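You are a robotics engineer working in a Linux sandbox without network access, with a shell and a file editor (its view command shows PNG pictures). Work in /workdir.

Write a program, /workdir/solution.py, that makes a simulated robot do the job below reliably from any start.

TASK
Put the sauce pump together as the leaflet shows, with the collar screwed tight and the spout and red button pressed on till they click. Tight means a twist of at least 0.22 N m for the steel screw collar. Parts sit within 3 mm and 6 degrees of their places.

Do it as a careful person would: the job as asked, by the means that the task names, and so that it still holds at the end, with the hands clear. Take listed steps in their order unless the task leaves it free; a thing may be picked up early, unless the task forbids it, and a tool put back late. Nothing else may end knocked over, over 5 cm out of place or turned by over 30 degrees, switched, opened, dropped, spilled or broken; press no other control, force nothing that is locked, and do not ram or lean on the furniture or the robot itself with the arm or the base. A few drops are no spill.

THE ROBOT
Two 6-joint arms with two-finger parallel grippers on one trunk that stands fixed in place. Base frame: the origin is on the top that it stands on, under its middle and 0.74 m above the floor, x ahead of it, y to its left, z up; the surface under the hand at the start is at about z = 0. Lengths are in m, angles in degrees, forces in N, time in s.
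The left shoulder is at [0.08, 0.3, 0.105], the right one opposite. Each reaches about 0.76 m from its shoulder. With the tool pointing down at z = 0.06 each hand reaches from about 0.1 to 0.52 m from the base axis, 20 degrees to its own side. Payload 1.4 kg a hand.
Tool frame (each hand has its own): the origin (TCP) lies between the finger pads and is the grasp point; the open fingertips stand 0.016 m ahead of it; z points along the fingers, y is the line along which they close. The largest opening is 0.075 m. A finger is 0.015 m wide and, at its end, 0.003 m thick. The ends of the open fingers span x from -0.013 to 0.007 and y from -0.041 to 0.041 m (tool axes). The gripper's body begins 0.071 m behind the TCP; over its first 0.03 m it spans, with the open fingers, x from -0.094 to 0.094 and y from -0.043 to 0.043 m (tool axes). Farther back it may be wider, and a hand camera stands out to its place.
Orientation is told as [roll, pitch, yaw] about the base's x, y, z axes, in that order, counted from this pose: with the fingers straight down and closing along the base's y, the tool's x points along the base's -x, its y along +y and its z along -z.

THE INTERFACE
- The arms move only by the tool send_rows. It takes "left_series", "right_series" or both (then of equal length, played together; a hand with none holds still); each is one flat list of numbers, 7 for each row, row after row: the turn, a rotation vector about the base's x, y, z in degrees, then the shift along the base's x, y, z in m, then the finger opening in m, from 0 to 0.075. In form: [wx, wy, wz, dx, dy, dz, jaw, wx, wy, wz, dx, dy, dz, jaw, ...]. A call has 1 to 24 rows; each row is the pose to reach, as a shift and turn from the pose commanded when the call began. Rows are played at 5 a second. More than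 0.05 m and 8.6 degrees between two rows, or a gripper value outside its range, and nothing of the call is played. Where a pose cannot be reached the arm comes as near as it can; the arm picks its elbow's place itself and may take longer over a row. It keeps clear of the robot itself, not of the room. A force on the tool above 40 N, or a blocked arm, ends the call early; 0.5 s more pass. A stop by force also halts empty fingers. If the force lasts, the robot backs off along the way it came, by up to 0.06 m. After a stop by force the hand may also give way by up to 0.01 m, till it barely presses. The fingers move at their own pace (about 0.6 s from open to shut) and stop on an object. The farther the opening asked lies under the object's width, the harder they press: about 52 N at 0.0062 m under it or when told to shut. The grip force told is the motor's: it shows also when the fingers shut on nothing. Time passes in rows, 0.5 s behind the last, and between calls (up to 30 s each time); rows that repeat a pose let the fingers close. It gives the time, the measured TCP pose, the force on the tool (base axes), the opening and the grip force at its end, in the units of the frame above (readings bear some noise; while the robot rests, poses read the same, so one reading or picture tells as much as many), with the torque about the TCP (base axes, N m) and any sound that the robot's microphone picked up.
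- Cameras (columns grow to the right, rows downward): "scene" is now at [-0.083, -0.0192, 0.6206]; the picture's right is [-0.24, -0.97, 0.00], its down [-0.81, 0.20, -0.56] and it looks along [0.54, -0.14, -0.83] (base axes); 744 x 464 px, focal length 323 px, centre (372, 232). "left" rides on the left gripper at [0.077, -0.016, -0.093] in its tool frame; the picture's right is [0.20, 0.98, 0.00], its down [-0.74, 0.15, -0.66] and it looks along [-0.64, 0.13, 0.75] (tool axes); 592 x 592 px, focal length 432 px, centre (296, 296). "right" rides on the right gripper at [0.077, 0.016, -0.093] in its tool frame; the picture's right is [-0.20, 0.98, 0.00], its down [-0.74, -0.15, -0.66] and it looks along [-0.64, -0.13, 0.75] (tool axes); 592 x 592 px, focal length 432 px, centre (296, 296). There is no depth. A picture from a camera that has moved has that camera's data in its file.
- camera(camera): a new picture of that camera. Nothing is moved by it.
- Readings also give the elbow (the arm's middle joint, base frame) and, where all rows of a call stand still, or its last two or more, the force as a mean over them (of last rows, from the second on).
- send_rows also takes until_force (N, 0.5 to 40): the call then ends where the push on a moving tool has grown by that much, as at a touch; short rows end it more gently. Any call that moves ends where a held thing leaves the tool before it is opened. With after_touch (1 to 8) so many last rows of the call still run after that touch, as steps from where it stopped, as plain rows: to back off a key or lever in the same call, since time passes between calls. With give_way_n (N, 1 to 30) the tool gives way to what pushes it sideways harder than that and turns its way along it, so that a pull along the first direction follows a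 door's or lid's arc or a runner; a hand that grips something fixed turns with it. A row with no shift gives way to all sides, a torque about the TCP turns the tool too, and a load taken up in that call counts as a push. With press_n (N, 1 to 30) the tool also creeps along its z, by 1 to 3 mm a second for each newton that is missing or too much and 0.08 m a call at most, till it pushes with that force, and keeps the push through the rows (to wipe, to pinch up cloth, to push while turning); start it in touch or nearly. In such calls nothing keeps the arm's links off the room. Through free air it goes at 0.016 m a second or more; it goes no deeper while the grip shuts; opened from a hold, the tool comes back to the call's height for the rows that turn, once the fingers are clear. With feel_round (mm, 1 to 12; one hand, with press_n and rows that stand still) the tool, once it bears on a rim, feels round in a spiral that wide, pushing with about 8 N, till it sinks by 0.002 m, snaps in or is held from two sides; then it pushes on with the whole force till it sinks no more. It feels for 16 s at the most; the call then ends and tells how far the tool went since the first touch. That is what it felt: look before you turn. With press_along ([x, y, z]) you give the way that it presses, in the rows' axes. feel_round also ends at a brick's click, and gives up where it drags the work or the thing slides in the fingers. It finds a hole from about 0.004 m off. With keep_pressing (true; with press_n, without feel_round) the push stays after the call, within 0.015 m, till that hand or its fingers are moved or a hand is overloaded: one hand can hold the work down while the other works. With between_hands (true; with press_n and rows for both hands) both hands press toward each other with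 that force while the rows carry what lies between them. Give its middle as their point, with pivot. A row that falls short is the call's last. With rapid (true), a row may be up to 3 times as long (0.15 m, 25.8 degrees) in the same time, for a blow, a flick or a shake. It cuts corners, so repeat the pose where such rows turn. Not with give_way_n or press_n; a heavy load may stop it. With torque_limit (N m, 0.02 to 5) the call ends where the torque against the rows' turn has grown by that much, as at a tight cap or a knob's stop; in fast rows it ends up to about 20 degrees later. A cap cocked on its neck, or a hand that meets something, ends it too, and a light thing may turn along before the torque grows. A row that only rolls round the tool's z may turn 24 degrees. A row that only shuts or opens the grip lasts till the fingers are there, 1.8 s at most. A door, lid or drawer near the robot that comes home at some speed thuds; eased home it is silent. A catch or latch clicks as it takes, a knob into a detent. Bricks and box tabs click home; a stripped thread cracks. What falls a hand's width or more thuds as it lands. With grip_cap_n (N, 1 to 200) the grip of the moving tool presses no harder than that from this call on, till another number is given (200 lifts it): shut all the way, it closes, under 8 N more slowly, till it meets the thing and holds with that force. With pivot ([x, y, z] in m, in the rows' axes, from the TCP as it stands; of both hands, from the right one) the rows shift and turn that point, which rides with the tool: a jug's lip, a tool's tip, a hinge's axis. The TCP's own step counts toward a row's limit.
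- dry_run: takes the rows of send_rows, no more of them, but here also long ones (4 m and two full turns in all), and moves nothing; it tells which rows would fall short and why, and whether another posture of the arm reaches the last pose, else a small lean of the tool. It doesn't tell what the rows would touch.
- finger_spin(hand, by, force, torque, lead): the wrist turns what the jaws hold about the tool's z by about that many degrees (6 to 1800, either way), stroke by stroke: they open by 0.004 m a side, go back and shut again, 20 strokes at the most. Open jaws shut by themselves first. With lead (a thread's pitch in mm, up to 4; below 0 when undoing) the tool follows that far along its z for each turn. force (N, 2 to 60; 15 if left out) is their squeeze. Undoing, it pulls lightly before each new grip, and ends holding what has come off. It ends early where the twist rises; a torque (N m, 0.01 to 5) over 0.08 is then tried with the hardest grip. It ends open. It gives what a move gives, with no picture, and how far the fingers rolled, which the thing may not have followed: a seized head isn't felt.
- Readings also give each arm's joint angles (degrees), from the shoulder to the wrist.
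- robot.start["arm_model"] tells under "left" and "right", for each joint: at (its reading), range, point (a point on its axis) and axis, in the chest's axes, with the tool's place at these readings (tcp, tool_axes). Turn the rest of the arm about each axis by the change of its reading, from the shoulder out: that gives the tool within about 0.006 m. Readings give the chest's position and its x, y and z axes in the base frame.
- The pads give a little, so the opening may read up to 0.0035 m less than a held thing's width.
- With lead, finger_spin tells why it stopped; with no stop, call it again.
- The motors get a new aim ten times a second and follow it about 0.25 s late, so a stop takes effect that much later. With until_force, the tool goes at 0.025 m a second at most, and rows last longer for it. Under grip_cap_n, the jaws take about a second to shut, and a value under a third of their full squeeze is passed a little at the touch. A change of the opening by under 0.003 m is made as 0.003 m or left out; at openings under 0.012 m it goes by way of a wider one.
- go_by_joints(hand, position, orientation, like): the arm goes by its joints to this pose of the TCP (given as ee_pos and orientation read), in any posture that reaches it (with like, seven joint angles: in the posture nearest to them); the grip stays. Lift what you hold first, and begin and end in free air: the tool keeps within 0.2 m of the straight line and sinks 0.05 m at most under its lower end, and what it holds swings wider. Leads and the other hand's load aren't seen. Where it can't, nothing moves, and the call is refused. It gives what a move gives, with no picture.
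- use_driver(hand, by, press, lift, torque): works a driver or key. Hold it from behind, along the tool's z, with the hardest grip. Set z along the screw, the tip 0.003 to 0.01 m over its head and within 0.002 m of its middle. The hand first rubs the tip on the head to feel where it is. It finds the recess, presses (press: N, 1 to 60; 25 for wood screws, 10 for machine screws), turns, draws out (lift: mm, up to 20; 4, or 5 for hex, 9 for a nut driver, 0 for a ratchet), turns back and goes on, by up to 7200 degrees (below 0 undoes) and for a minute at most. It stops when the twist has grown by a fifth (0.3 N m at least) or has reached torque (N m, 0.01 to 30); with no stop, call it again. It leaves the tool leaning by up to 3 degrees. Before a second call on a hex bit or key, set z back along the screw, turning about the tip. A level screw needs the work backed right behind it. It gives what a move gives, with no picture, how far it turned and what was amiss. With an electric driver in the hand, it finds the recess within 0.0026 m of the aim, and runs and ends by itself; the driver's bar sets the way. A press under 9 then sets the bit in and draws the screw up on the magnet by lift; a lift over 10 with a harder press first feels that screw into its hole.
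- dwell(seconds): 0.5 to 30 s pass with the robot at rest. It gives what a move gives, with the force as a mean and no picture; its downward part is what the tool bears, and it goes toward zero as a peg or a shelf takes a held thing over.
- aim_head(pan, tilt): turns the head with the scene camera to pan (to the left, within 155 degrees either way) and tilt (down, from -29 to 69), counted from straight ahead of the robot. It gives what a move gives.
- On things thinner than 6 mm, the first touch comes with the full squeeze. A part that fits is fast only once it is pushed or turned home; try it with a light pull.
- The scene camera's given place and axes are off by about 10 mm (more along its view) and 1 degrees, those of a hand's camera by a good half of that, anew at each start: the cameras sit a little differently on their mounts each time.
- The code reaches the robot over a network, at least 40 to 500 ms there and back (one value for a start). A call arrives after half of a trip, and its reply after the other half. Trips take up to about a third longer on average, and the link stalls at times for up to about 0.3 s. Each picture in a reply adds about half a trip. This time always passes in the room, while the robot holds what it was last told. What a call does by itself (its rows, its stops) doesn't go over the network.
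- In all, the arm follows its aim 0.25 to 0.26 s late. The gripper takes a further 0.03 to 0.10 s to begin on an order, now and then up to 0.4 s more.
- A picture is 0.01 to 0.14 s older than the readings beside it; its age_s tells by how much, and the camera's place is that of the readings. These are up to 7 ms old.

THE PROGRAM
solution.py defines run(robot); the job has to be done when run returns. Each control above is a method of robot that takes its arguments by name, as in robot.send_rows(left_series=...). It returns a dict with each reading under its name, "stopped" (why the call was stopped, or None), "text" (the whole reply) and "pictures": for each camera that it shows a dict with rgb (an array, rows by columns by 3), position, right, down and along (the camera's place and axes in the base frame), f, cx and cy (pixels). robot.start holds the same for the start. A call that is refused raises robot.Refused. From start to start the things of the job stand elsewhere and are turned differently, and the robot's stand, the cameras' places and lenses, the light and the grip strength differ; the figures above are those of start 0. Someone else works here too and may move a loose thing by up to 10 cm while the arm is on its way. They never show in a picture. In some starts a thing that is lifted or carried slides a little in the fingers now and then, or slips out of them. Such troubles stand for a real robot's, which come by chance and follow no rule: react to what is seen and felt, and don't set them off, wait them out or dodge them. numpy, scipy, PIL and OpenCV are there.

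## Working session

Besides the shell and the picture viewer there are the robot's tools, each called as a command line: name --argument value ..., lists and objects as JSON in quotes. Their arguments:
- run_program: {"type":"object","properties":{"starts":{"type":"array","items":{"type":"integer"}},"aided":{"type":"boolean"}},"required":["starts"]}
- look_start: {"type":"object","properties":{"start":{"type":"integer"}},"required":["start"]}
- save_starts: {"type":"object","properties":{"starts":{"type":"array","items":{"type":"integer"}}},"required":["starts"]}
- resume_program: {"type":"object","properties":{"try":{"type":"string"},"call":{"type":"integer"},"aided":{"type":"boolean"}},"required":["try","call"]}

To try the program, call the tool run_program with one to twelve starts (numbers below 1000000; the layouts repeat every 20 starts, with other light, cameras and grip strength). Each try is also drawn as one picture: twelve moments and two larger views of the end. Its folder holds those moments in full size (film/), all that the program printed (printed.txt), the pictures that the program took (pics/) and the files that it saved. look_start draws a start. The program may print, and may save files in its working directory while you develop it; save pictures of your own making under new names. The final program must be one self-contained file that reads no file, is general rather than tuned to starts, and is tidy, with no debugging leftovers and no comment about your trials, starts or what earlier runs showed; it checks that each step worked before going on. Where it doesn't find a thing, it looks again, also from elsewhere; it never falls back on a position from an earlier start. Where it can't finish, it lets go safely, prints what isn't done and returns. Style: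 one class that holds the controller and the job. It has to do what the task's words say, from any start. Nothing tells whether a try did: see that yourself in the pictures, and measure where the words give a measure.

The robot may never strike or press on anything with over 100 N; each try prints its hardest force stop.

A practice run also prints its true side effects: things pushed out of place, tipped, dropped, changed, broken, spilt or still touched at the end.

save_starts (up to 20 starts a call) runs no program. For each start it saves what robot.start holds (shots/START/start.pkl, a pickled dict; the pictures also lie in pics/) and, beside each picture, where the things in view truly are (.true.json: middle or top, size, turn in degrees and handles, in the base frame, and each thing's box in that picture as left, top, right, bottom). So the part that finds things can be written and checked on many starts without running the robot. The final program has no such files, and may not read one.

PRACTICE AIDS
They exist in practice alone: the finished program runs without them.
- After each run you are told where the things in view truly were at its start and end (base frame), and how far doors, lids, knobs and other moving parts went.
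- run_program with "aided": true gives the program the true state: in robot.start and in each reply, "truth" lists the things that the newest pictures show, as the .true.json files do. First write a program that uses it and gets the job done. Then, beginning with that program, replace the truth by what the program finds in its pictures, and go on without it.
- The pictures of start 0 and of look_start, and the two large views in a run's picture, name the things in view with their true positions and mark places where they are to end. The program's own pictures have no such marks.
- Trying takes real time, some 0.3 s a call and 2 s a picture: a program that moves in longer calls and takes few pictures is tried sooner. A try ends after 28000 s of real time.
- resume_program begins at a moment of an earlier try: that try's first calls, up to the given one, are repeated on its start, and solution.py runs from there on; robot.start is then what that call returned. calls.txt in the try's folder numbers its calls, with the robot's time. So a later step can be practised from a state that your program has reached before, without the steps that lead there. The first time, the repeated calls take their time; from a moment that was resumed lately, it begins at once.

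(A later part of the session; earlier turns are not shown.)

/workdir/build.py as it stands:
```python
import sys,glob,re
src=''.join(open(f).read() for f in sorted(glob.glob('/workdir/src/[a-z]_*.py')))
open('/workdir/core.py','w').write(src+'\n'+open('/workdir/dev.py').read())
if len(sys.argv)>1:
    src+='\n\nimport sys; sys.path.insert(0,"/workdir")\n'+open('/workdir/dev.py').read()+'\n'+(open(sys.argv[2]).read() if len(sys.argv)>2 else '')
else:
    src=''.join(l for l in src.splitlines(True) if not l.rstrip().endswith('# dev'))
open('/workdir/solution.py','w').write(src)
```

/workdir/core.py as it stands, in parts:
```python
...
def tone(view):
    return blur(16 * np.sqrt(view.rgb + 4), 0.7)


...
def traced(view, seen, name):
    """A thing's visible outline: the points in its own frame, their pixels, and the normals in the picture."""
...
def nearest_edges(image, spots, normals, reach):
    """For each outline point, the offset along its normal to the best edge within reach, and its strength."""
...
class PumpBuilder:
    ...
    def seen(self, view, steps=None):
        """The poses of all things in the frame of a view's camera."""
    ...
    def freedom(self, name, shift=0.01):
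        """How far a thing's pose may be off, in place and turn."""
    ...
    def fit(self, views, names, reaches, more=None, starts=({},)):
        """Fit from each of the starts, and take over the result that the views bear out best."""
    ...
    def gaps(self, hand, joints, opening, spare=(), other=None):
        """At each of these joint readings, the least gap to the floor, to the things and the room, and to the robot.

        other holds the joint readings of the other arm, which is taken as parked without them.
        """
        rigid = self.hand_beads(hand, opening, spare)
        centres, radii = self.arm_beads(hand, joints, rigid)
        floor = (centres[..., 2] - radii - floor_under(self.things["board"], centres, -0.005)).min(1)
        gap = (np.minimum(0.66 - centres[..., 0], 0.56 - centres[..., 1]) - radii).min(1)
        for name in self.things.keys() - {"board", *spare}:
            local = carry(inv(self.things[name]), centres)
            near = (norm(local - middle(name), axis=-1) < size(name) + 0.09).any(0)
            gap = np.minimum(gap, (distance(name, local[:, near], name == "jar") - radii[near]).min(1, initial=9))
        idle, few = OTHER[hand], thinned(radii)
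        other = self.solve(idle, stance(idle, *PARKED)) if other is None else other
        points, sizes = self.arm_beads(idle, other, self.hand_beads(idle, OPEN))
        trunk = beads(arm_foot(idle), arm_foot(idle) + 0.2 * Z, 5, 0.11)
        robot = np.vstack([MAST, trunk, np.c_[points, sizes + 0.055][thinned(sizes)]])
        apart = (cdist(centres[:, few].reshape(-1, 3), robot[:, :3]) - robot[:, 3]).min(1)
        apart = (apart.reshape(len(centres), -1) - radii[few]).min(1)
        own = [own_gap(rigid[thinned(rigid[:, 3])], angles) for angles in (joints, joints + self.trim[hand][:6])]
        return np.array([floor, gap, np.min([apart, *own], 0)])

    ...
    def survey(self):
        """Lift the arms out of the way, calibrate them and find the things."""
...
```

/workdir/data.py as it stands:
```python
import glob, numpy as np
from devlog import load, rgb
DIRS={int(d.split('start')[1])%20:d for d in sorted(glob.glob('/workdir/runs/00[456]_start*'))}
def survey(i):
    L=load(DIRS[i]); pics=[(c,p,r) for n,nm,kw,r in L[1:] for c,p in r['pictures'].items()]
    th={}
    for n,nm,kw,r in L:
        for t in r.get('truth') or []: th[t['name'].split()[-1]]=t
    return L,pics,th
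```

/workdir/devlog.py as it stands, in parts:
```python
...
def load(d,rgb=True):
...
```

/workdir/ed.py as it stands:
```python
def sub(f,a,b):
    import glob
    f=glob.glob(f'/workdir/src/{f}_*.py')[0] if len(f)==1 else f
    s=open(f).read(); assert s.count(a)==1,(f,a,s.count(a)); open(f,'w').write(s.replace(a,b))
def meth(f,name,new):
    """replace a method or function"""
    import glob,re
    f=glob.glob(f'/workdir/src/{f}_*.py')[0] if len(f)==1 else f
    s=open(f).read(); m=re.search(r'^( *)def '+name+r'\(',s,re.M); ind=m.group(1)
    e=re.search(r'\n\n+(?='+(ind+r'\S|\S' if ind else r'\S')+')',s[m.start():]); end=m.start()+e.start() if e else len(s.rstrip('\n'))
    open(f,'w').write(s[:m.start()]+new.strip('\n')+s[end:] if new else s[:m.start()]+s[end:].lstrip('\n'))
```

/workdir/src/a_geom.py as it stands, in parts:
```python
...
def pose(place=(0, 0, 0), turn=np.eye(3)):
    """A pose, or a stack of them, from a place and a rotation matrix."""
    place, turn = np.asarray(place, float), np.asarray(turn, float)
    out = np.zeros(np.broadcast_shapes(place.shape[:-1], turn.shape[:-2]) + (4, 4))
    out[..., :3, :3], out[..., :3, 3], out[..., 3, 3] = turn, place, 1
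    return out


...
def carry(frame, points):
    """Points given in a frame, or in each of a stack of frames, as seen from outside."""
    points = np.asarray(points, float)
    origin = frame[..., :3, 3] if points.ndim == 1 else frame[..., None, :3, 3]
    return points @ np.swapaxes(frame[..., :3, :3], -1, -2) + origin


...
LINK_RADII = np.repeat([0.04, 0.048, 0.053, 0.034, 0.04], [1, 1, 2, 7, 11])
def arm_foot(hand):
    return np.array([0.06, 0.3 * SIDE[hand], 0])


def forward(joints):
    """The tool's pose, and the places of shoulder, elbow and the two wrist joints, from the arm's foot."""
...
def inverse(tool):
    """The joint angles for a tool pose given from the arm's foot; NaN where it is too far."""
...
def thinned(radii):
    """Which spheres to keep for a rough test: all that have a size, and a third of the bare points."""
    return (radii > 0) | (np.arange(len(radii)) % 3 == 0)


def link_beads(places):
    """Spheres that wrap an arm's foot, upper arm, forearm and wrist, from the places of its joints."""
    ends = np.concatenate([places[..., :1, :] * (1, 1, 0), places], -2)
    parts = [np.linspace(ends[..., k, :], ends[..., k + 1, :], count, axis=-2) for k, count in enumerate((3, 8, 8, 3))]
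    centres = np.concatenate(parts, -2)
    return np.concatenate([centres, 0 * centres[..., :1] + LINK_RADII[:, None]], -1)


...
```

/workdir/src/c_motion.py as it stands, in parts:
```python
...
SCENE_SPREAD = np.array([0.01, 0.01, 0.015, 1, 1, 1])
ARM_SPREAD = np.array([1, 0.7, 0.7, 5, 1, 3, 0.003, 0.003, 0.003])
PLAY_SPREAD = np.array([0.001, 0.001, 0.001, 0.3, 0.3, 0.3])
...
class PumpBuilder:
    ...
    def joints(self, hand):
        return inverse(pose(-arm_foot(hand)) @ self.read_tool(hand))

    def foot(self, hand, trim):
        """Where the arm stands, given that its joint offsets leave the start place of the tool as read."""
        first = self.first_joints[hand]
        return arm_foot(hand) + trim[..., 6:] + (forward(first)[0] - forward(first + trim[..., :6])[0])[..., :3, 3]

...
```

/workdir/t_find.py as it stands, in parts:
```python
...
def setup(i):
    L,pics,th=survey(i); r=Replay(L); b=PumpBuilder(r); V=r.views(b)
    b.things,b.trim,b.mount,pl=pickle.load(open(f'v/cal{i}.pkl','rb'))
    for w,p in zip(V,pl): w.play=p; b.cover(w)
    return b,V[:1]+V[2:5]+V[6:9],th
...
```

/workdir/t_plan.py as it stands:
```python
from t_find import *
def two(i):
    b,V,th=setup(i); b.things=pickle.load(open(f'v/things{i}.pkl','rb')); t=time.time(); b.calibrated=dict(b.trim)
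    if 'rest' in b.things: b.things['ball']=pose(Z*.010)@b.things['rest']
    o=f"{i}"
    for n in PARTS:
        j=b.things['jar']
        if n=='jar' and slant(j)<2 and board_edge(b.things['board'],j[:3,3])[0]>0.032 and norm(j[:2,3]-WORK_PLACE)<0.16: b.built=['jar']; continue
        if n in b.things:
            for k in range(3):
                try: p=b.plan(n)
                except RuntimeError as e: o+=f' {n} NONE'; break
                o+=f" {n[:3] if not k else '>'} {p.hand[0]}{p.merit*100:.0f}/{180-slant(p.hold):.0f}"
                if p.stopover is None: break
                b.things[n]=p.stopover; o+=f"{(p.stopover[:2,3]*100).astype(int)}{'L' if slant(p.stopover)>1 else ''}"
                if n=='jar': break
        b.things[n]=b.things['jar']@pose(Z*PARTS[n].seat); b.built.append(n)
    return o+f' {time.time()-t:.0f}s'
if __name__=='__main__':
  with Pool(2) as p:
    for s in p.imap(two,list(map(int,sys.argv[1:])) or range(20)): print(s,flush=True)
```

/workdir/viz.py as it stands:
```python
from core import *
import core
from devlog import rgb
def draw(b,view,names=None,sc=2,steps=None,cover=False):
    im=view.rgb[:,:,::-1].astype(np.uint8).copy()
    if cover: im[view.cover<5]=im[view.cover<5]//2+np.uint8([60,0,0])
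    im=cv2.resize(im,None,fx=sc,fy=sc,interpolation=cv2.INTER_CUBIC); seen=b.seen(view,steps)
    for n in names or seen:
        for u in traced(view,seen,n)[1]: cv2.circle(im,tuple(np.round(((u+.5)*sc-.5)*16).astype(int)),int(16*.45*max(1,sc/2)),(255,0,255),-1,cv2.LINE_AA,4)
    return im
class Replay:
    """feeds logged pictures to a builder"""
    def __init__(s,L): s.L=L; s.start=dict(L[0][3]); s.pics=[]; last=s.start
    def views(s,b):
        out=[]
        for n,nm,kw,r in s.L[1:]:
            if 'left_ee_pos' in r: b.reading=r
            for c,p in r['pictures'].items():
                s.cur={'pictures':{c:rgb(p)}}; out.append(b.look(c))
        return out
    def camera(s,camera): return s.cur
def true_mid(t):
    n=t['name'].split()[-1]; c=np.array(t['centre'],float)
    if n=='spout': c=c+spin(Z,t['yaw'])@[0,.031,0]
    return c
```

View /workdir/v/m.png

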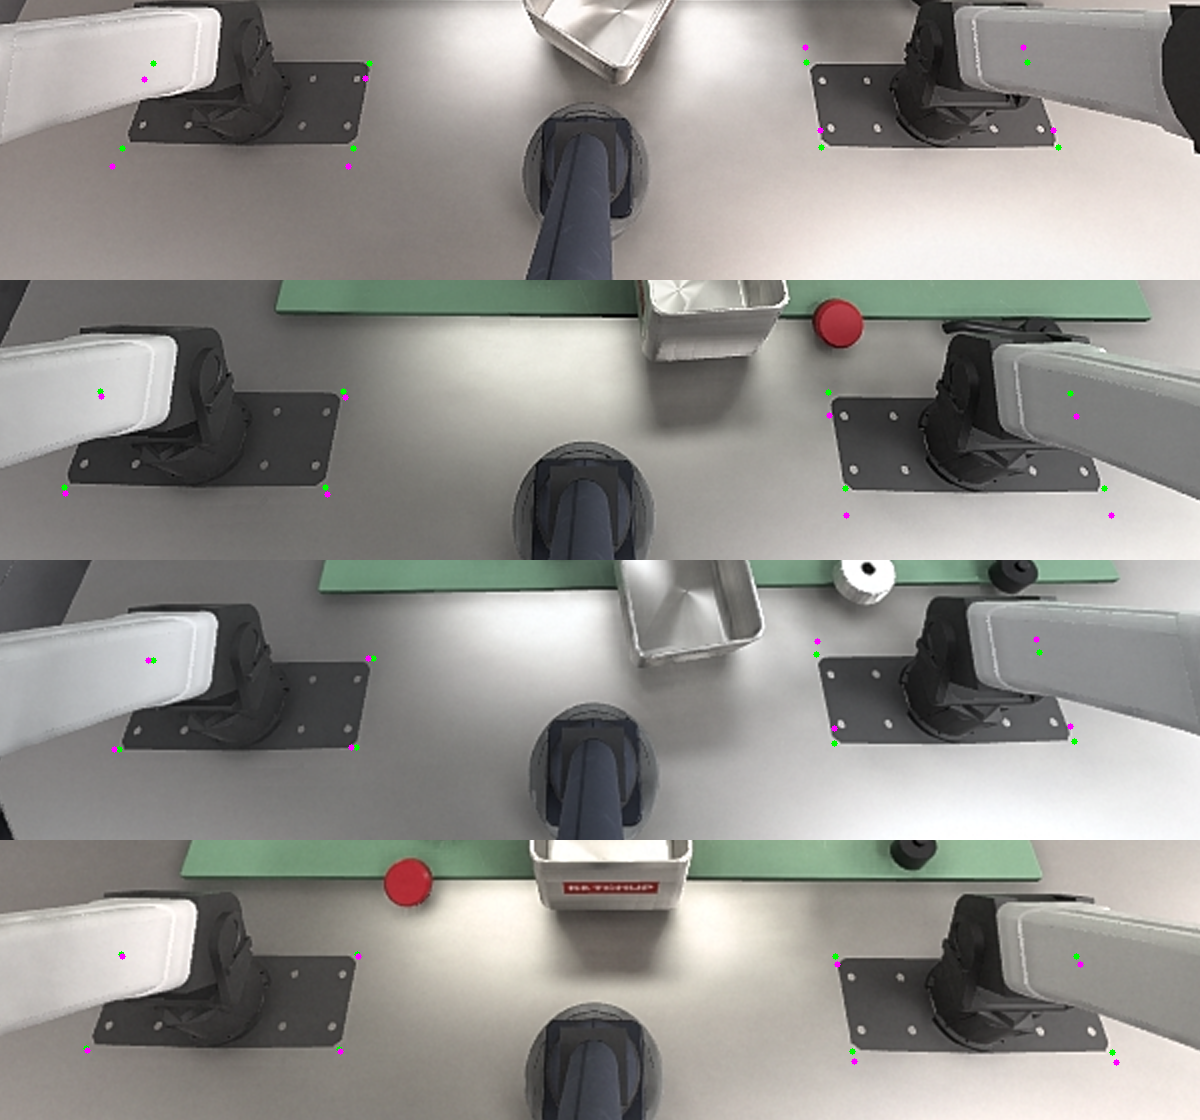

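```bash
cd /workdir && export OMP_NUM_THREADS=1 OPENBLAS_NUM_THREADS=1 && cat > t_y.py <<'E'
from t_find import *
np.set_printoptions(precision=2)
for i in (7,):
    b,V,th=setup(i); L=survey(i)[0]; h='right'
    print(b.trim[h]*np.r_[[1]*6,[1000]*3], (b.foot(h,b.trim[h])-arm_foot(h))*1000)
    print(L[0][3]['arm_model'][h])
    for n,nm,kw,r in L:
        if h+'_ee_pos' in r and (n==0 or h+'_series' in kw):
            b.reading=r; q=b.joints(h); print(n,q,r[h+'_joint angles'],(forward(q)[1][1]+arm_foot(h)-r[h+'_elbow'])*1000)
E
python3 t_y.py
```

```text
[ 0.46 -0.08 -0.17 -4.16 -1.82 -2.38 -0.68 -0.87  0.72] [-18.83   3.28   2.71]
{'at': [0.35, 26.66, 0.0, 71.62, 83.75, 89.79, 0.53], 'range': [[-148.0, 173.0], [-88.0, 118.0], [0.0, 0.0], [2.0, 175.0], [-88.0, 88.0], [2.0, 178.0], [-118.0, 118.0]], 'point': [[0.06, -0.3, -0.0409], [0.08, -0.2999, 0.0], [0.08, -0.2999, 0.0], [0.1984, -0.2991, 0.236], [0.4495, -0.2976, 0.2601], [0.4864, -0.2974, 0.1847], [0.4457, -0.2975, 0.1508]], 'axis': [[0.0, 0.0, 1.0], [-0.0061, 1.0, 0.0], [0.0, 0.0, 0.0], [-0.0061, 1.0, 0.0], [-0.0061, 1.0, 0.0], [-0.9994, -0.0061, 0.0354], [-0.0354, 0.0034, -0.9994]], 'slides': [False, False, False, False, False, False, False], 'tcp': [0.3971, -0.2969, 0.0215], 'tool_axes': [[-0.9994, 0.0032, 0.0354], [0.0034, 1.0, 0.0033], [-0.0354, 0.0034, -0.9994]]}
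0 [  0.32  26.66 -18.36  83.69   0.22   0.52] [0.3, 26.7, 0.0, 71.6, 83.7, 89.8, 0.5] [ 0.46 -0.33 -0.17]
3 [  0.59   9.26 -20.72  80.15  -0.09   0.74] [0.6, 9.2, 0.0, 69.5, 80.0, 90.1, 0.7] [ 0.4  -0.45 -0.54]
4 [  0.6  -22.5  -10.24  69.25  -0.62   0.24] [0.6, -22.6, 0.0, 79.8, 69.2, 90.6, 0.2] [-0.03 -0.05 -0.1 ]
16 [ 24.5  -20.28   5.15  77.53   0.18  -0.53] [24.5, -20.3, 0.0, 95.2, 77.5, 89.8, -0.5] [-0.07  0.25 -0.47]
18 [ 57.06 -18.88   7.82  74.66   3.84  32.66] [57.1, -18.9, 0.0, 97.9, 74.7, 86.2, 32.7] [ 0.52  0.09 -0.31]
20 [ 50.69  -2.06  -3.48  72.93  -1.99 -34.43] [50.7, -2.0, 0.0, 86.5, 73.0, 92.0, -34.4] [-0.46  0.02 -0.17]
22 [  0.41 -21.86  -9.7   69.05  -0.57  -0.17] [0.3, -21.9, 0.0, 80.3, 69.0, 90.5, -0.2] [-0.08 -0.56  0.12]
```

```bash
cd /workdir && cat t_cal.py; python3 - <<'E'
from data import *
L,pics,th=survey(7); print([(c) for c,p,r in pics])
E
grep -n "self.foot\|\.arm(" src/*.py | cut -c1-170
```

```text
from viz import *; from data import *; from mont import mont; import time,sys,pickle
np.set_printoptions(suppress=True,precision=1,linewidth=200)
from multiprocessing import Pool
cv2.setNumThreads(1)
def one(i):
    L,pics,th=survey(i); r=Replay(L); b=PumpBuilder(r); V=r.views(b); v=V[0]; t=time.time()
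    for k in (1,5): h=V[k].camera; b.mount[h]=find_mount(V[k],b.told_mount[h],V[k].openings[h])[0]
    H=V[2:5]+V[6:9]
    for w in H: b.cover(w)
    ok=b.find_board(v)
    for n in ('lid','jar'): b.find(n,[v])
    ok=b.calibrate(v,H)
    o=f"{i} {ok} {np.array(b.note)*100} "+' '.join(f"{n[:3]} {b.shows(H,[n])[0]:.2f} {((b.things[n][:2,3]-th[n]['centre'][:2]+(n=='leaflet')*np.array([.0965,0]))*1000)}" for n in b.things)
    o+=f" L{b.trim['left']*np.r_[[1]*6,[1000]*3]} R{b.trim['right']*np.r_[[1]*6,[1000]*3]} {time.time()-t:.0f}s"
    mont([draw(b,w,sc=1,cover=True) for w in H],f'v/c{i}.png',3)
    for w in V: w.layers={}
    pickle.dump((b.things,b.trim,b.mount,[w.play for w in V]),open(f'v/cal{i}.pkl','wb'))
    return o
if __name__=='__main__':
    with Pool(2) as p:
        for s in p.imap(one,list(map(int,sys.argv[1:])) or range(20)): print(s,flush=True)
['scene', 'left', 'left', 'left', 'left', 'right', 'right', 'right', 'right', 'scene']
src/c_motion.py:77:        foot, (tool, places) = self.foot(hand, trim), forward(joints + trim[..., :6])
src/c_motion.py:81:        return self.arm(hand, self.joints(hand))[0]
src/c_motion.py:85:        return inverse(pose(-self.foot(hand, self.trim[hand])) @ tool) - self.trim[hand][:6]
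src/c_motion.py:131:        places = carry(self.arm(hand, joints[:, None] + np.eye(7)[:, 1:] / 1000)[0], point)
src/d_see.py:18:        tool = self.arm(view.camera, view.joints[view.camera], steps.get(view.camera, 0))[0]
src/d_see.py:26:            tool, places = self.arm(hand, view.joints[hand])
src/d_see.py:58:            frames[self.load.name] = self.arm(hand, view.joints[hand], steps.get(hand, 0))[0] @ self.regripped(steps)
src/e_plan.py:13:        tools, places = self.arm(hand, joints)
src/f_job.py:121:        across = np.abs(np.sin(np.radians(azimuth - bearing(self.arm(OTHER[hand], other[0])[0][:3, 2]))))
```

```bash
cd /workdir && export OMP_NUM_THREADS=1 OPENBLAS_NUM_THREADS=1 && cat > t_y.py <<'E'
from t_find import *
np.set_printoptions(precision=2)
class Alt(PumpBuilder):
    def arm(self, hand, joints, step=0):
        trim=self.trim[hand]+step; shift=self.foot(hand,trim)-arm_foot(hand)
        tool,places=forward(inverse(pose(shift)@forward(joints)[0])+trim[...,:6])
        return pose(arm_foot(hand))@tool, places+arm_foot(hand)
def go(i):
    o=f'{i}'
    for cls in (PumpBuilder,Alt):
        b,V,th=setup(i); b.__class__=cls; b.things=pickle.load(open(f'v/things{i}.pkl','rb')); b.things.pop('spring',0)
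        for v in V: v.play=np.zeros(6)
        names=list(b.things)
        sp={n:b.freedom(n,0.05) for n in names}|{'scene':SCENE_SPREAD,'left':ARM_SPREAD,'right':ARM_SPREAD}
        b.fit(V,names,(6,4,3,3,2,2),sp)
        e=np.concatenate([ (lambda o,s:o[s>4])(*nearest_edges(tone(v),*traced(v,b.seen(v),n)[1:],3)) for v in V[1:] for n in names if len(traced(v,b.seen(v),n)[0])])
        b.fit(V,names,(3,3,2,2),sp|{id(v):PLAY_SPREAD for v in V[1:]})
        P=np.array([v.play for v in V[1:]])
        o+=f"\n  {cls.__name__[:3]} |e| {np.median(np.abs(e)):.3f} play {np.sqrt((P[:,:3]**2).mean())*1000:.2f} {np.sqrt((P[:,3:]**2).mean()):.2f} L{b.trim['left']*np.r_[[1]*6,[1000]*3]} R{b.trim['right']*np.r_[[1]*6,[1000]*3]}"
    return o
with Pool(2) as p:
    for s in p.imap(go,(3,7,1,10,14,2,5,9)): print(s,flush=True)
E
python3 t_y.py
```

```text
3
  Pum |e| 0.536 play 0.42 0.22 L[-0.75 -0.29  0.29 -3.69  0.51  0.24  1.14 -2.08  3.33] R[-0.01 -0.01 -0.55  4.07  1.96 -0.29 -0.21  3.22  1.08]
  Alt |e| 0.619 play 0.37 0.23 L[-0.33 -0.12  0.02 -3.6   0.85  0.44 -3.13 -6.35  2.4 ] R[ 0.23  0.1  -0.    3.6   1.67 -0.45 -2.13 -4.18  1.1 ]
7
  Pum |e| 0.618 play 0.41 0.20 L[-1.59 -0.21 -0.03 -0.79  2.91  0.35 -0.32 -1.44  0.06] R[ 1.28  0.15 -1.02 -3.38 -2.45 -1.69 -0.43  2.05  1.33]
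  Alt |e| 0.609 play 0.35 0.21 L[-1.28 -0.29  0.17 -0.88  2.82  0.45  1.75  1.4   0.68] R[ 1.04  0.08 -0.21 -3.93 -2.61 -2.13  1.63  2.99  1.66]
1
  Pum |e| 0.587 play 0.36 0.22 L[-1.38  0.23 -0.82  0.85  1.17 -2.41 -0.63 -1.84  0.74] R[ 1.21  0.69  0.02  3.02 -1.14  4.87 -0.82  1.95 -0.31]
  Alt |e| 0.584 play 0.47 0.20 L[-1.52 -0.04 -0.25  0.55  1.09 -2.33 -3.39 -3.1   1.52] R[ 1.06  0.77 -0.44  3.3  -1.28  4.85 -4.3  -0.04 -0.76]
10
  Pum |e| 0.590 play 0.48 0.22 L[-1.32 -0.36 -0.1   0.9   1.41  0.   -0.23 -2.76  0.22] R[ 0.91  0.03  0.65  2.24 -0.77  0.87 -0.16  3.06  1.11]
  Alt |e| 0.586 play 0.46 0.22 L[-1.12 -0.28 -0.26  0.98  1.39  0.05 -2.72 -1.44 -0.01] R[ 1.03  0.02  0.65  2.24 -0.85  0.8  -1.06  3.47  1.15]
14
  Pum |e| 0.532 play 0.32 0.16 L[-0.79 -0.08 -0.73 -4.56  1.13 -2.03  0.91  0.78  1.18] R[ 0.8  -0.38  0.13 -2.29 -0.65  3.66 -0.67 -0.17  0.99]
  Alt |e| 0.538 play 0.36 0.17 L[-0.03 -0.48  0.02 -4.79  1.65 -1.9   0.87 -6.64  2.47] R[ 1.62 -0.63  1.03 -2.96 -0.46  3.68  7.63 -7.8   1.57]
2
  Pum |e| 0.513 play 0.39 0.18 L[-0.88  0.86 -0.18  0.78  0.45 -2.87 -0.08  0.66 -1.12] R[ 0.63  0.18  0.13 -1.99 -0.72 -2.97  0.31 -1.19 -0.71]
  Alt |e| 0.514 play 0.38 0.18 L[-0.91  0.81  0.09  0.55  0.5  -2.84  0.23  1.1  -1.11] R[ 0.61  0.12  0.12 -1.9  -0.77 -2.96  0.69 -0.71 -0.55]
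5
  Pum |e| 0.458 play 0.46 0.17 L[-0.53  0.31 -0.43  0.19 -0.13 -0.12  0.23  1.87  1.33] R[ 0.7  -0.29  0.28 -0.43 -2.15 -2.88  0.08 -1.66  3.23]
  Alt |e| 0.506 play 0.42 0.19 L[-1.1   0.3  -0.15 -0.01 -0.07 -0.07  1.03  0.67  1.48] R[ 0.82 -0.45 -0.36  0.44 -2.59 -2.21 -2.5   2.23  3.59]
9
  Pum |e| 0.586 play 0.51 0.17 L[-1.06  0.23 -0.15  0.76  0.02 -2.36  1.2  -1.71  1.12] R[ 1.27 -0.25  0.39 -1.94 -2.35  3.96 -0.42  2.87  0.57]
  Alt |e| 0.590 play 0.54 0.17 L[-1.33  0.16  0.24  0.43  0.06 -2.33  2.07  1.01  1.19] R[ 1.06 -0.31  0.46 -1.88 -2.43  3.98 -1.74  5.46  0.84]
```

```bash
cd /workdir && export OMP_NUM_THREADS=1 OPENBLAS_NUM_THREADS=1 && python3 - <<'E'
from ed import *
meth('a','own_gap','''
def own_gap(spheres, tools, places):
    """The least gap from spheres that ride on a tool to its arm's foot and upper arm, in each of a stack of postures."""
    own = carry(inv(tools), link_beads(places)[:, :11, :3])
    gaps = cdist(own.reshape(-1, 3), spheres[:, :3]) - spheres[:, 3]
    return (gaps.min(1).reshape(len(own), -1) - LINK_RADII[:11]).min(1)
''')
meth('c','foot','''
    def shift(self, hand, trim):
        """The shift that goes with an arm's joint offsets, which leave the start place of the tool about as read."""
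        first = self.first_joints[hand]
        return trim[..., 6:] + (forward(first)[0] - forward(first + trim[..., :6])[0])[..., :3, 3]
''')
meth('c','arm','''
    def arm(self, hand, joints, step=0):
        """The true tool pose and the true places of the joints at these joint readings."""
        trim = self.trim[hand] + step
        shift, (tool, places) = self.shift(hand, trim), forward(joints + trim[..., :6])
        return pose(arm_foot(hand) + shift) @ tool, arm_foot(hand) + places + shift[..., None, :] * [[0], [0.5], [1], [1]]
''')
sub('c','inverse(pose(-self.foot(hand, self.trim[hand])) @ tool)','inverse(pose(-arm_foot(hand) - self.shift(hand, self.trim[hand])) @ tool)')
sub('e','own = [own_gap(rigid[thinned(rigid[:, 3])], angles) for angles in (joints, joints + self.trim[hand][:6])]','own = [own_gap(rigid[thinned(rigid[:, 3])], *posture) for posture in (forward(joints), self.arm(hand, joints))]')
E
python3 build.py && time python3 t_plan.py
```

```text
0 lid l92/30 bar l90/45 bal r95/25 spr l34/105[29 17]L > l58/95 pis r92/35 col r91/40 spo r92/40 but r60/5[ 31 -27] > r97/40 5s
1 jar r61/25[ 24 -11] lid l92/30 bar l94/45 bal r98/25 spr l98/35 pis r90/35 col r45/10[ 26 -25] > r94/35 spo r51/10[ 33 -25] > r94/35 but r96/40 8s
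2 lid l96/25 bar l95/45 bal l97/25 spr l94/35 pis l88/35 col r95/40 spo r86/50 but r87/45 4s
3 jar r66/20[25 -3] lid l96/25 bar r83/35 bal l97/30 spr l99/35 pis r95/45 col r100/30 spo r27/20[ 32 -20] > l74/40 but r95/35 5s
4 lid l92/25 bar l85/65 bal l100/25 spr l99/35 pis l99/35 col r92/35 spo r61/25[ 34 -19] > r95/40 but r91/40 5s
5 jar l66/25[28  1] lid l97/25 bar l95/45 bal l100/25 spr l98/35 col r97/35 but r97/40 3s
6 jar l42/50[27  0] lid l95/25 bar l94/45 bal l97/25 spr l99/35 pis r82/55 col r94/30 spo r93/35 but l93/35 5s
7 jar r63/40[ 22 -10] lid l94/25 bar l95/45 bal l97/30 spr l36/105[29 14]L > l63/85 pis r30/85 col r95/40 spo r35/5[ 36 -15] > r61/45 button NONE 6s
8 jar r60/40[ 23 -14] lid l95/30 bar r81/45 bal l97/30 spr l96/35 pis r90/55 col r95/40 spo r63/15[ 36 -25] > r94/40 but l91/45 4s
9 lid l92/30 bar l90/45 bal l97/30 spr l69/75 pis l83/45 col l87/40 spo r55/5[ 41 -20] > r92/40 but r97/40 7s
10 lid l94/25 bar l91/45 bal l100/25 spr l99/35 pis l87/35 col r97/35 spo r53/30[ 32 -19] > r76/45 but r96/35 6s
11 jar r59/30[35  5] lid r90/30 bar l95/45 bal l95/35 spr l100/35 pis r95/35 spo r65/25[ 31 -20] > r93/40 but r65/20[ 31 -20] > r97/40 5s
12 lid l93/25 bar l94/45 bal l100/25 spr l97/35 pis r89/35 col r97/35 spo r61/35[ 31 -20] > r87/50 but r96/40 6s
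13 jar r65/30[27  0] lid r95/25 bar l81/65 bal l99/25 pis l85/55 col r93/35 spo r85/45 but r97/35 3s
14 lid l97/25 bar l95/45 bal l97/30 spr l96/35 pis r100/35 col r97/35 spo r50/0[ 31 -19] > r72/40 but r92/40 5s
15 lid l98/25 bar l95/45 bal l98/25 spr l95/35 pis l95/35 col r97/35 spo r100/35 but r62/35 4s
16 lid l93/25 bar l94/45 bal l97/30 spr l97/35 pis r95/35 col r97/35 spo r56/5[ 32 -25] > r93/35 but r64/35 5s
17 jar l51/35[23 -2] lid l98/25 bar l45/105[26 19]L > l70/85 bal l98/25 spr l98/35 pis r90/35 col r97/35 spo r53/5[ 32 -20] > l75/35 but r73/60 5s
18 lid l92/20 bar l100/35 bal l100/25 spr l34/55 pis r97/35 col r97/35 spo r93/35 but r96/40 4s
19 jar r68/25[ 28 -12] lid l91/30 bar l27/105[31  8]L > l70/95 bal l97/30 spr l79/55 pis r93/35 col r93/35 spo r56/5[ 32 -27] > r94/35 but r97/40 5s
real	0m56.226s
user	1m39.493s
sys	0m7.873s
```

```bash
cd /workdir && ls exp; ls runs/023_start14 | head -50; cat runs/023_start14/solution.py 2>/dev/null | tail -45; grep -v settle runs/023_start14/dev.txt | tail -60 | cut -c1-200 | sed 's/  */ /g'
```

```text
cur.py
e1.py
lib.py
survey.py
calls.txt
d_339_end.jpg
d_339_end.pkl
dev.txt
film
film.png
log.pkl
pics
printed.txt
solution.py
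st_s0.pkl
st_s1.pkl
st_s10.pkl
st_s11.pkl
st_s2.pkl
st_s3.pkl
st_s4.pkl
st_s5.pkl
st_s6.pkl
st_s7.pkl
st_s8.pkl
st_s9.pkl
    b.grip(hand,gape(name)); F[2,3]=b.things['jar'][2,3]+(height or PARTS[name].seat)
    b.things[name]=F; b.built.append(name)
    b.glide(hand,pose(0.025*Z)@b.tool(hand)@pose(-0.03*Z),0.012)
def truth(b,*names):
    for t in b.robot.truth or []:
        if t['name'].split()[-1] in names: b.say('TRUE',t['name'].split()[-1],t['centre'],'yaw',t['yaw'],'tilt',t['tilt'],t['foot_top_z'])
def rel(b): return (inv(b.things['jar'])@b.tool(b.load.hand)@b.load.grip)[:3,3]*1000
def relT(b):
    F=inv(b.things['jar'])@b.tool(b.load.hand)@b.load.grip
    return F[:3,3]*1000, F[:2,2]*57.3
def insert(b,tip=None,shift=0.0025):
    h,name=b.load.hand,b.load.name; part=PARTS[name]
    d=unit((inv(b.things['jar'])@b.tool(h))[:3,2]*(-1,-1,0))
    if name=='lid': d=np.sign(d)*(1,1,0)
    tip=tip or {'lid':4}.get(name,7); R={'lid':0.07}.get(name,0.015)
    T=unit(np.cross(Z,d))*tip; s=d*shift; e=part.entry
    b.say('d',d)
    b.settle(h,b.aim(e+0.002+R*np.sin(np.radians(tip)),-s,T),b.load.grip[:3,3]); b.say('over',*relT(b))
    W=[b.aim(e-0.003,-s,T),b.aim(e-0.005,s,T),b.aim(e-0.007,s,T*0),b.aim(e-0.01,s*0,T*0)]
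    P=b.load.grip[:3,3]
    b.press(h,b.line(h,[b.tool(h),*W],0.002),P); b.tell(h,'dip'); b.say(*relT(b))
    if release_height(name)<e-0.012:
        b.press(h,b.line(h,[W[-1],b.aim(release_height(name))],0.005),P); b.tell(h,'deep'); b.say(*relT(b))
def check(b,h,name):
    V=[b.look(h),b.look(OTHER[h])]; b.snap(V,'after_'+name); truth(b,*b.built[-2:]); b.mark(name+'_on')
def pics(b,tag): b.snap([b.look('left'),b.look('right')],tag)
def about(b,centre,T,angles): return pose(centre,spin(Z,np.asarray(angles,float)))@pose(-centre)@T
def run(robot):
    b=_resume(robot,'/workdir/runs/020_start14/st_c2.pkl',250)
    h=b.load.hand; o=OTHER[h]; hold=inv(b.load.grip); P=b.load.grip[:3,3]; C=b.tool(h)@b.load.grip; b.load=None
    yaw0=bearing(C[:3,0]); z=C[2,3]; start=0
    def T(a,z): return pose((*C[:2,3],z),spin(Z,yaw0+a))@hold
    for k in range(12):
        A=np.linspace(start,-50,16)
        W=b.solve(h,np.array([T(a,z) for a in A]))
        st=b.press(h,W,P,np.minimum(np.arange(16)*3,6)); b.tell(h,'turn')
        N=b.tool(h)@inv(hold); z=N[2,3]; a=wrapped(bearing(N[:3,0])-yaw0); b.say('at',round(a,1),(N[:3,3]-C[:3,3])*1000,N[:2,2]*57)
        v=b.look(o); truth(b,'collar','jar'); b.mark(f's{k}')
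        if b.reading[h+'_wrist_torque'][2]>0.25: break
        b.press(h,b.solve(h,T(a,z)[None]),P)
        b.grip(h,0.064); b.tell(h,'open')
        start=50
        b.play(h,b.solve(h,np.array([T(x,z) for x in np.linspace(a,start,16)]))); b.settle(h,T(start,z))
        b.grip(h,0); b.tell(h,'shut')
    pics(b,'end')
[276 382s] at -49.6 [-1.5 1.3 1.6] [0.5 0.1]
[277 382s] TRUE jar [0.223, -0.048, 0.068] yaw -89.0 tilt 0 [0.012, 0.124]
[277 382s] TRUE collar [0.223, -0.048, 0.156] yaw -72.0 tilt 0 [0.143, 0.169]
[277 382s] MARK s3
[279 384s] open tcp [222.4 -47.4 169.7] F [-0.1 0.5 -0.2] T [-3. 1. 2.] w 64.0 g 0 | 
[282 390s] shut tcp [224.7 -50.1 168.9] F [ 0.8 -0.1 0.4] T [-4. 11. 6.] w 47.8 g 58 | 
[283 395s] turn tcp [219.7 -47.4 169.6] F [-1.1 -1. 7.4] T [ 6. -6. 11.] w 47.8 g 57 | 
[283 395s] at -49.6 [-2.6 1. 2. ] [0.5 0.3]
[284 395s] TRUE jar [0.223, -0.048, 0.068] yaw -89.0 tilt 0 [0.012, 0.124]
[284 395s] TRUE collar [0.223, -0.048, 0.155] yaw -171.0 tilt 0 [0.142, 0.168]
[284 395s] MARK s4
[286 397s] open tcp [221.8 -47. 170.2] F [-0.1 0.2 0.1] T [ 4. -1. -2.] w 63.7 g 0 | 
[289 404s] shut tcp [225.1 -50.3 170.1] F [-0. -0.3 0.5] T [ 7. -7. 0.] w 48.1 g 58 | 
[290 408s] turn tcp [221.7 -47.8 170.1] F [-0.8 -0.7 6.7] T [ -3. -17. 7.] w 48.1 g 58 | 
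[290 408s] at -49.1 [-0.6 0.7 2.4] [ 0.5 -0.1]
[291 408s] TRUE jar [0.223, -0.048, 0.068] yaw -89.0 tilt 0 [0.012, 0.124]
[291 408s] TRUE collar [0.223, -0.048, 0.154] yaw 89.0 tilt 0 [0.141, 0.167]
[291 408s] MARK s5
[293 411s] open tcp [222.4 -47.7 170.9] F [-0.2 1.1 0.2] T [-3. 4. -1.] w 64.0 g 0 | 
[298 419s] shut tcp [225.1 -49.8 171.3] F [ 0. -0.4 0.2] T [ 2. -12. 1.] w 47.5 g 58 | 
[299 424s] turn tcp [221.8 -47.9 171.8] F [-0.4 -1. 7.1] T [ 6. -15. 7.] w 47.5 g 58 | 
[299 424s] at -49.7 [-0.5 0.4 4.2] [0.3 0.5]
[300 424s] TRUE jar [0.223, -0.048, 0.068] yaw -89.0 tilt 0 [0.012, 0.124]
[300 424s] TRUE collar [0.224, -0.048, 0.154] yaw -10.0 tilt 0 [0.141, 0.167]
[300 424s] MARK s6
[302 426s] open tcp [221.8 -47.5 172.5] F [ 0.2 -0.4 -1. ] T [0. 1. 2.] w 64.5 g 0 | 
[305 432s] shut tcp [225. -50.2 172. ] F [ 0.2 -0.4 0.3] T [-6. 7. -1.] w 48.1 g 58 | 
[306 436s] turn tcp [220.1 -47.1 172.5] F [ 0.5 -0.4 4.6] T [ 3. 8. -1.] w 48.1 g 58 | 
[306 436s] at -49.0 [-2.2 1.4 4.9] [0.3 0. ]
[307 436s] TRUE jar [0.223, -0.048, 0.068] yaw -89.0 tilt 0 [0.012, 0.124]
[307 436s] TRUE collar [0.223, -0.048, 0.153] yaw -109.0 tilt 0 [0.14, 0.166]
[307 436s] MARK s7
[309 438s] open tcp [222.5 -47.7 173. ] F [-0.1 0.6 -0.7] T [ 2. 6. -2.] w 64.0 g 0 | 
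[312 445s] shut tcp [225.1 -49.9 173.2] F [0.2 0.3 0.7] T [-2. 2. 4.] w 47.8 g 58 | 
[313 449s] turn tcp [220.9 -46.9 174. ] F [-0.8 -0.9 5.1] T [10. -3. 1.] w 47.8 g 58 | 
[313 449s] at -49.7 [-1.3 1.6 6.4] [0.4 0.1]
[314 449s] TRUE jar [0.223, -0.048, 0.068] yaw -89.0 tilt 0 [0.012, 0.124]
[314 449s] TRUE collar [0.224, -0.047, 0.152] yaw 152.0 tilt 0 [0.139, 0.165]
[314 449s] MARK s8
[316 452s] open tcp [220.8 -47.2 174.5] F [ 0.1 -0.1 -0.5] T [-1. 2. -1.] w 63.7 g 0 | 
[320 459s] shut tcp [224.5 -50.9 174.3] F [0.3 0.6 0.9] T [-10. 10. -2.] w 47.8 g 58 | 
[321 463s] turn tcp [219.5 -47.6 175. ] F [-0.5 -1.3 6.2] T [-1. 0. -2.] w 47.8 g 58 | 
[321 463s] at -49.1 [-2.8 0.9 7.3] [0.5 0.2]
[322 463s] TRUE jar [0.223, -0.048, 0.068] yaw -89.0 tilt 0 [0.012, 0.124]
[322 463s] TRUE collar [0.222, -0.048, 0.151] yaw 53.0 tilt 0 [0.138, 0.164]
[322 463s] MARK s9
[324 465s] open tcp [221.2 -47.3 175.7] F [-0.3 0.3 -0.3] T [-1. -1. -2.] w 63.7 g 0 | 
[328 472s] shut tcp [224.7 -50.7 174.2] F [-0. -0.4 0.5] T [ 5. -15. -1.] w 47.8 g 58 | 
[329 476s] turn tcp [219.5 -47.2 174.6] F [ 0.1 -1.7 4.8] T [20. -7. 7.] w 47.8 g 58 | 
[329 476s] at -49.3 [-2.9 1.4 7. ] [ 0.7 -0.1]
[330 476s] TRUE jar [0.223, -0.048, 0.068] yaw -89.0 tilt 0 [0.012, 0.124]
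[330 476s] TRUE collar [0.223, -0.048, 0.15] yaw -46.0 tilt 0 [0.137, 0.163]
[330 476s] MARK s10
[332 479s] open tcp [220.1 -47.3 175.8] F [0.3 1. 0.5] T [ 5. 5. -1.] w 64.0 g 0 | 
[335 485s] shut tcp [225.1 -50.7 174.1] F [-0.7 -1.1 -0.1] T [ 9. -5. 0.] w 47.3 g 58 | 
[336 490s] turn tcp [218.5 -49.9 174.1] F [ 0.3 -1.2 5.2] T [-4. -3. 50.] w 47.5 g 58 | 
[336 490s] at -46.2 [-4.1 -1.8 6.4] [1.1 1.6]
[337 490s] TRUE jar [0.22, -0.05, 0.068] yaw -128.0 tilt 0 [0.012, 0.124]
[337 490s] TRUE collar [0.22, -0.05, 0.15] yaw -138.0 tilt 0 [0.137, 0.163]
[337 490s] MARK s11
```

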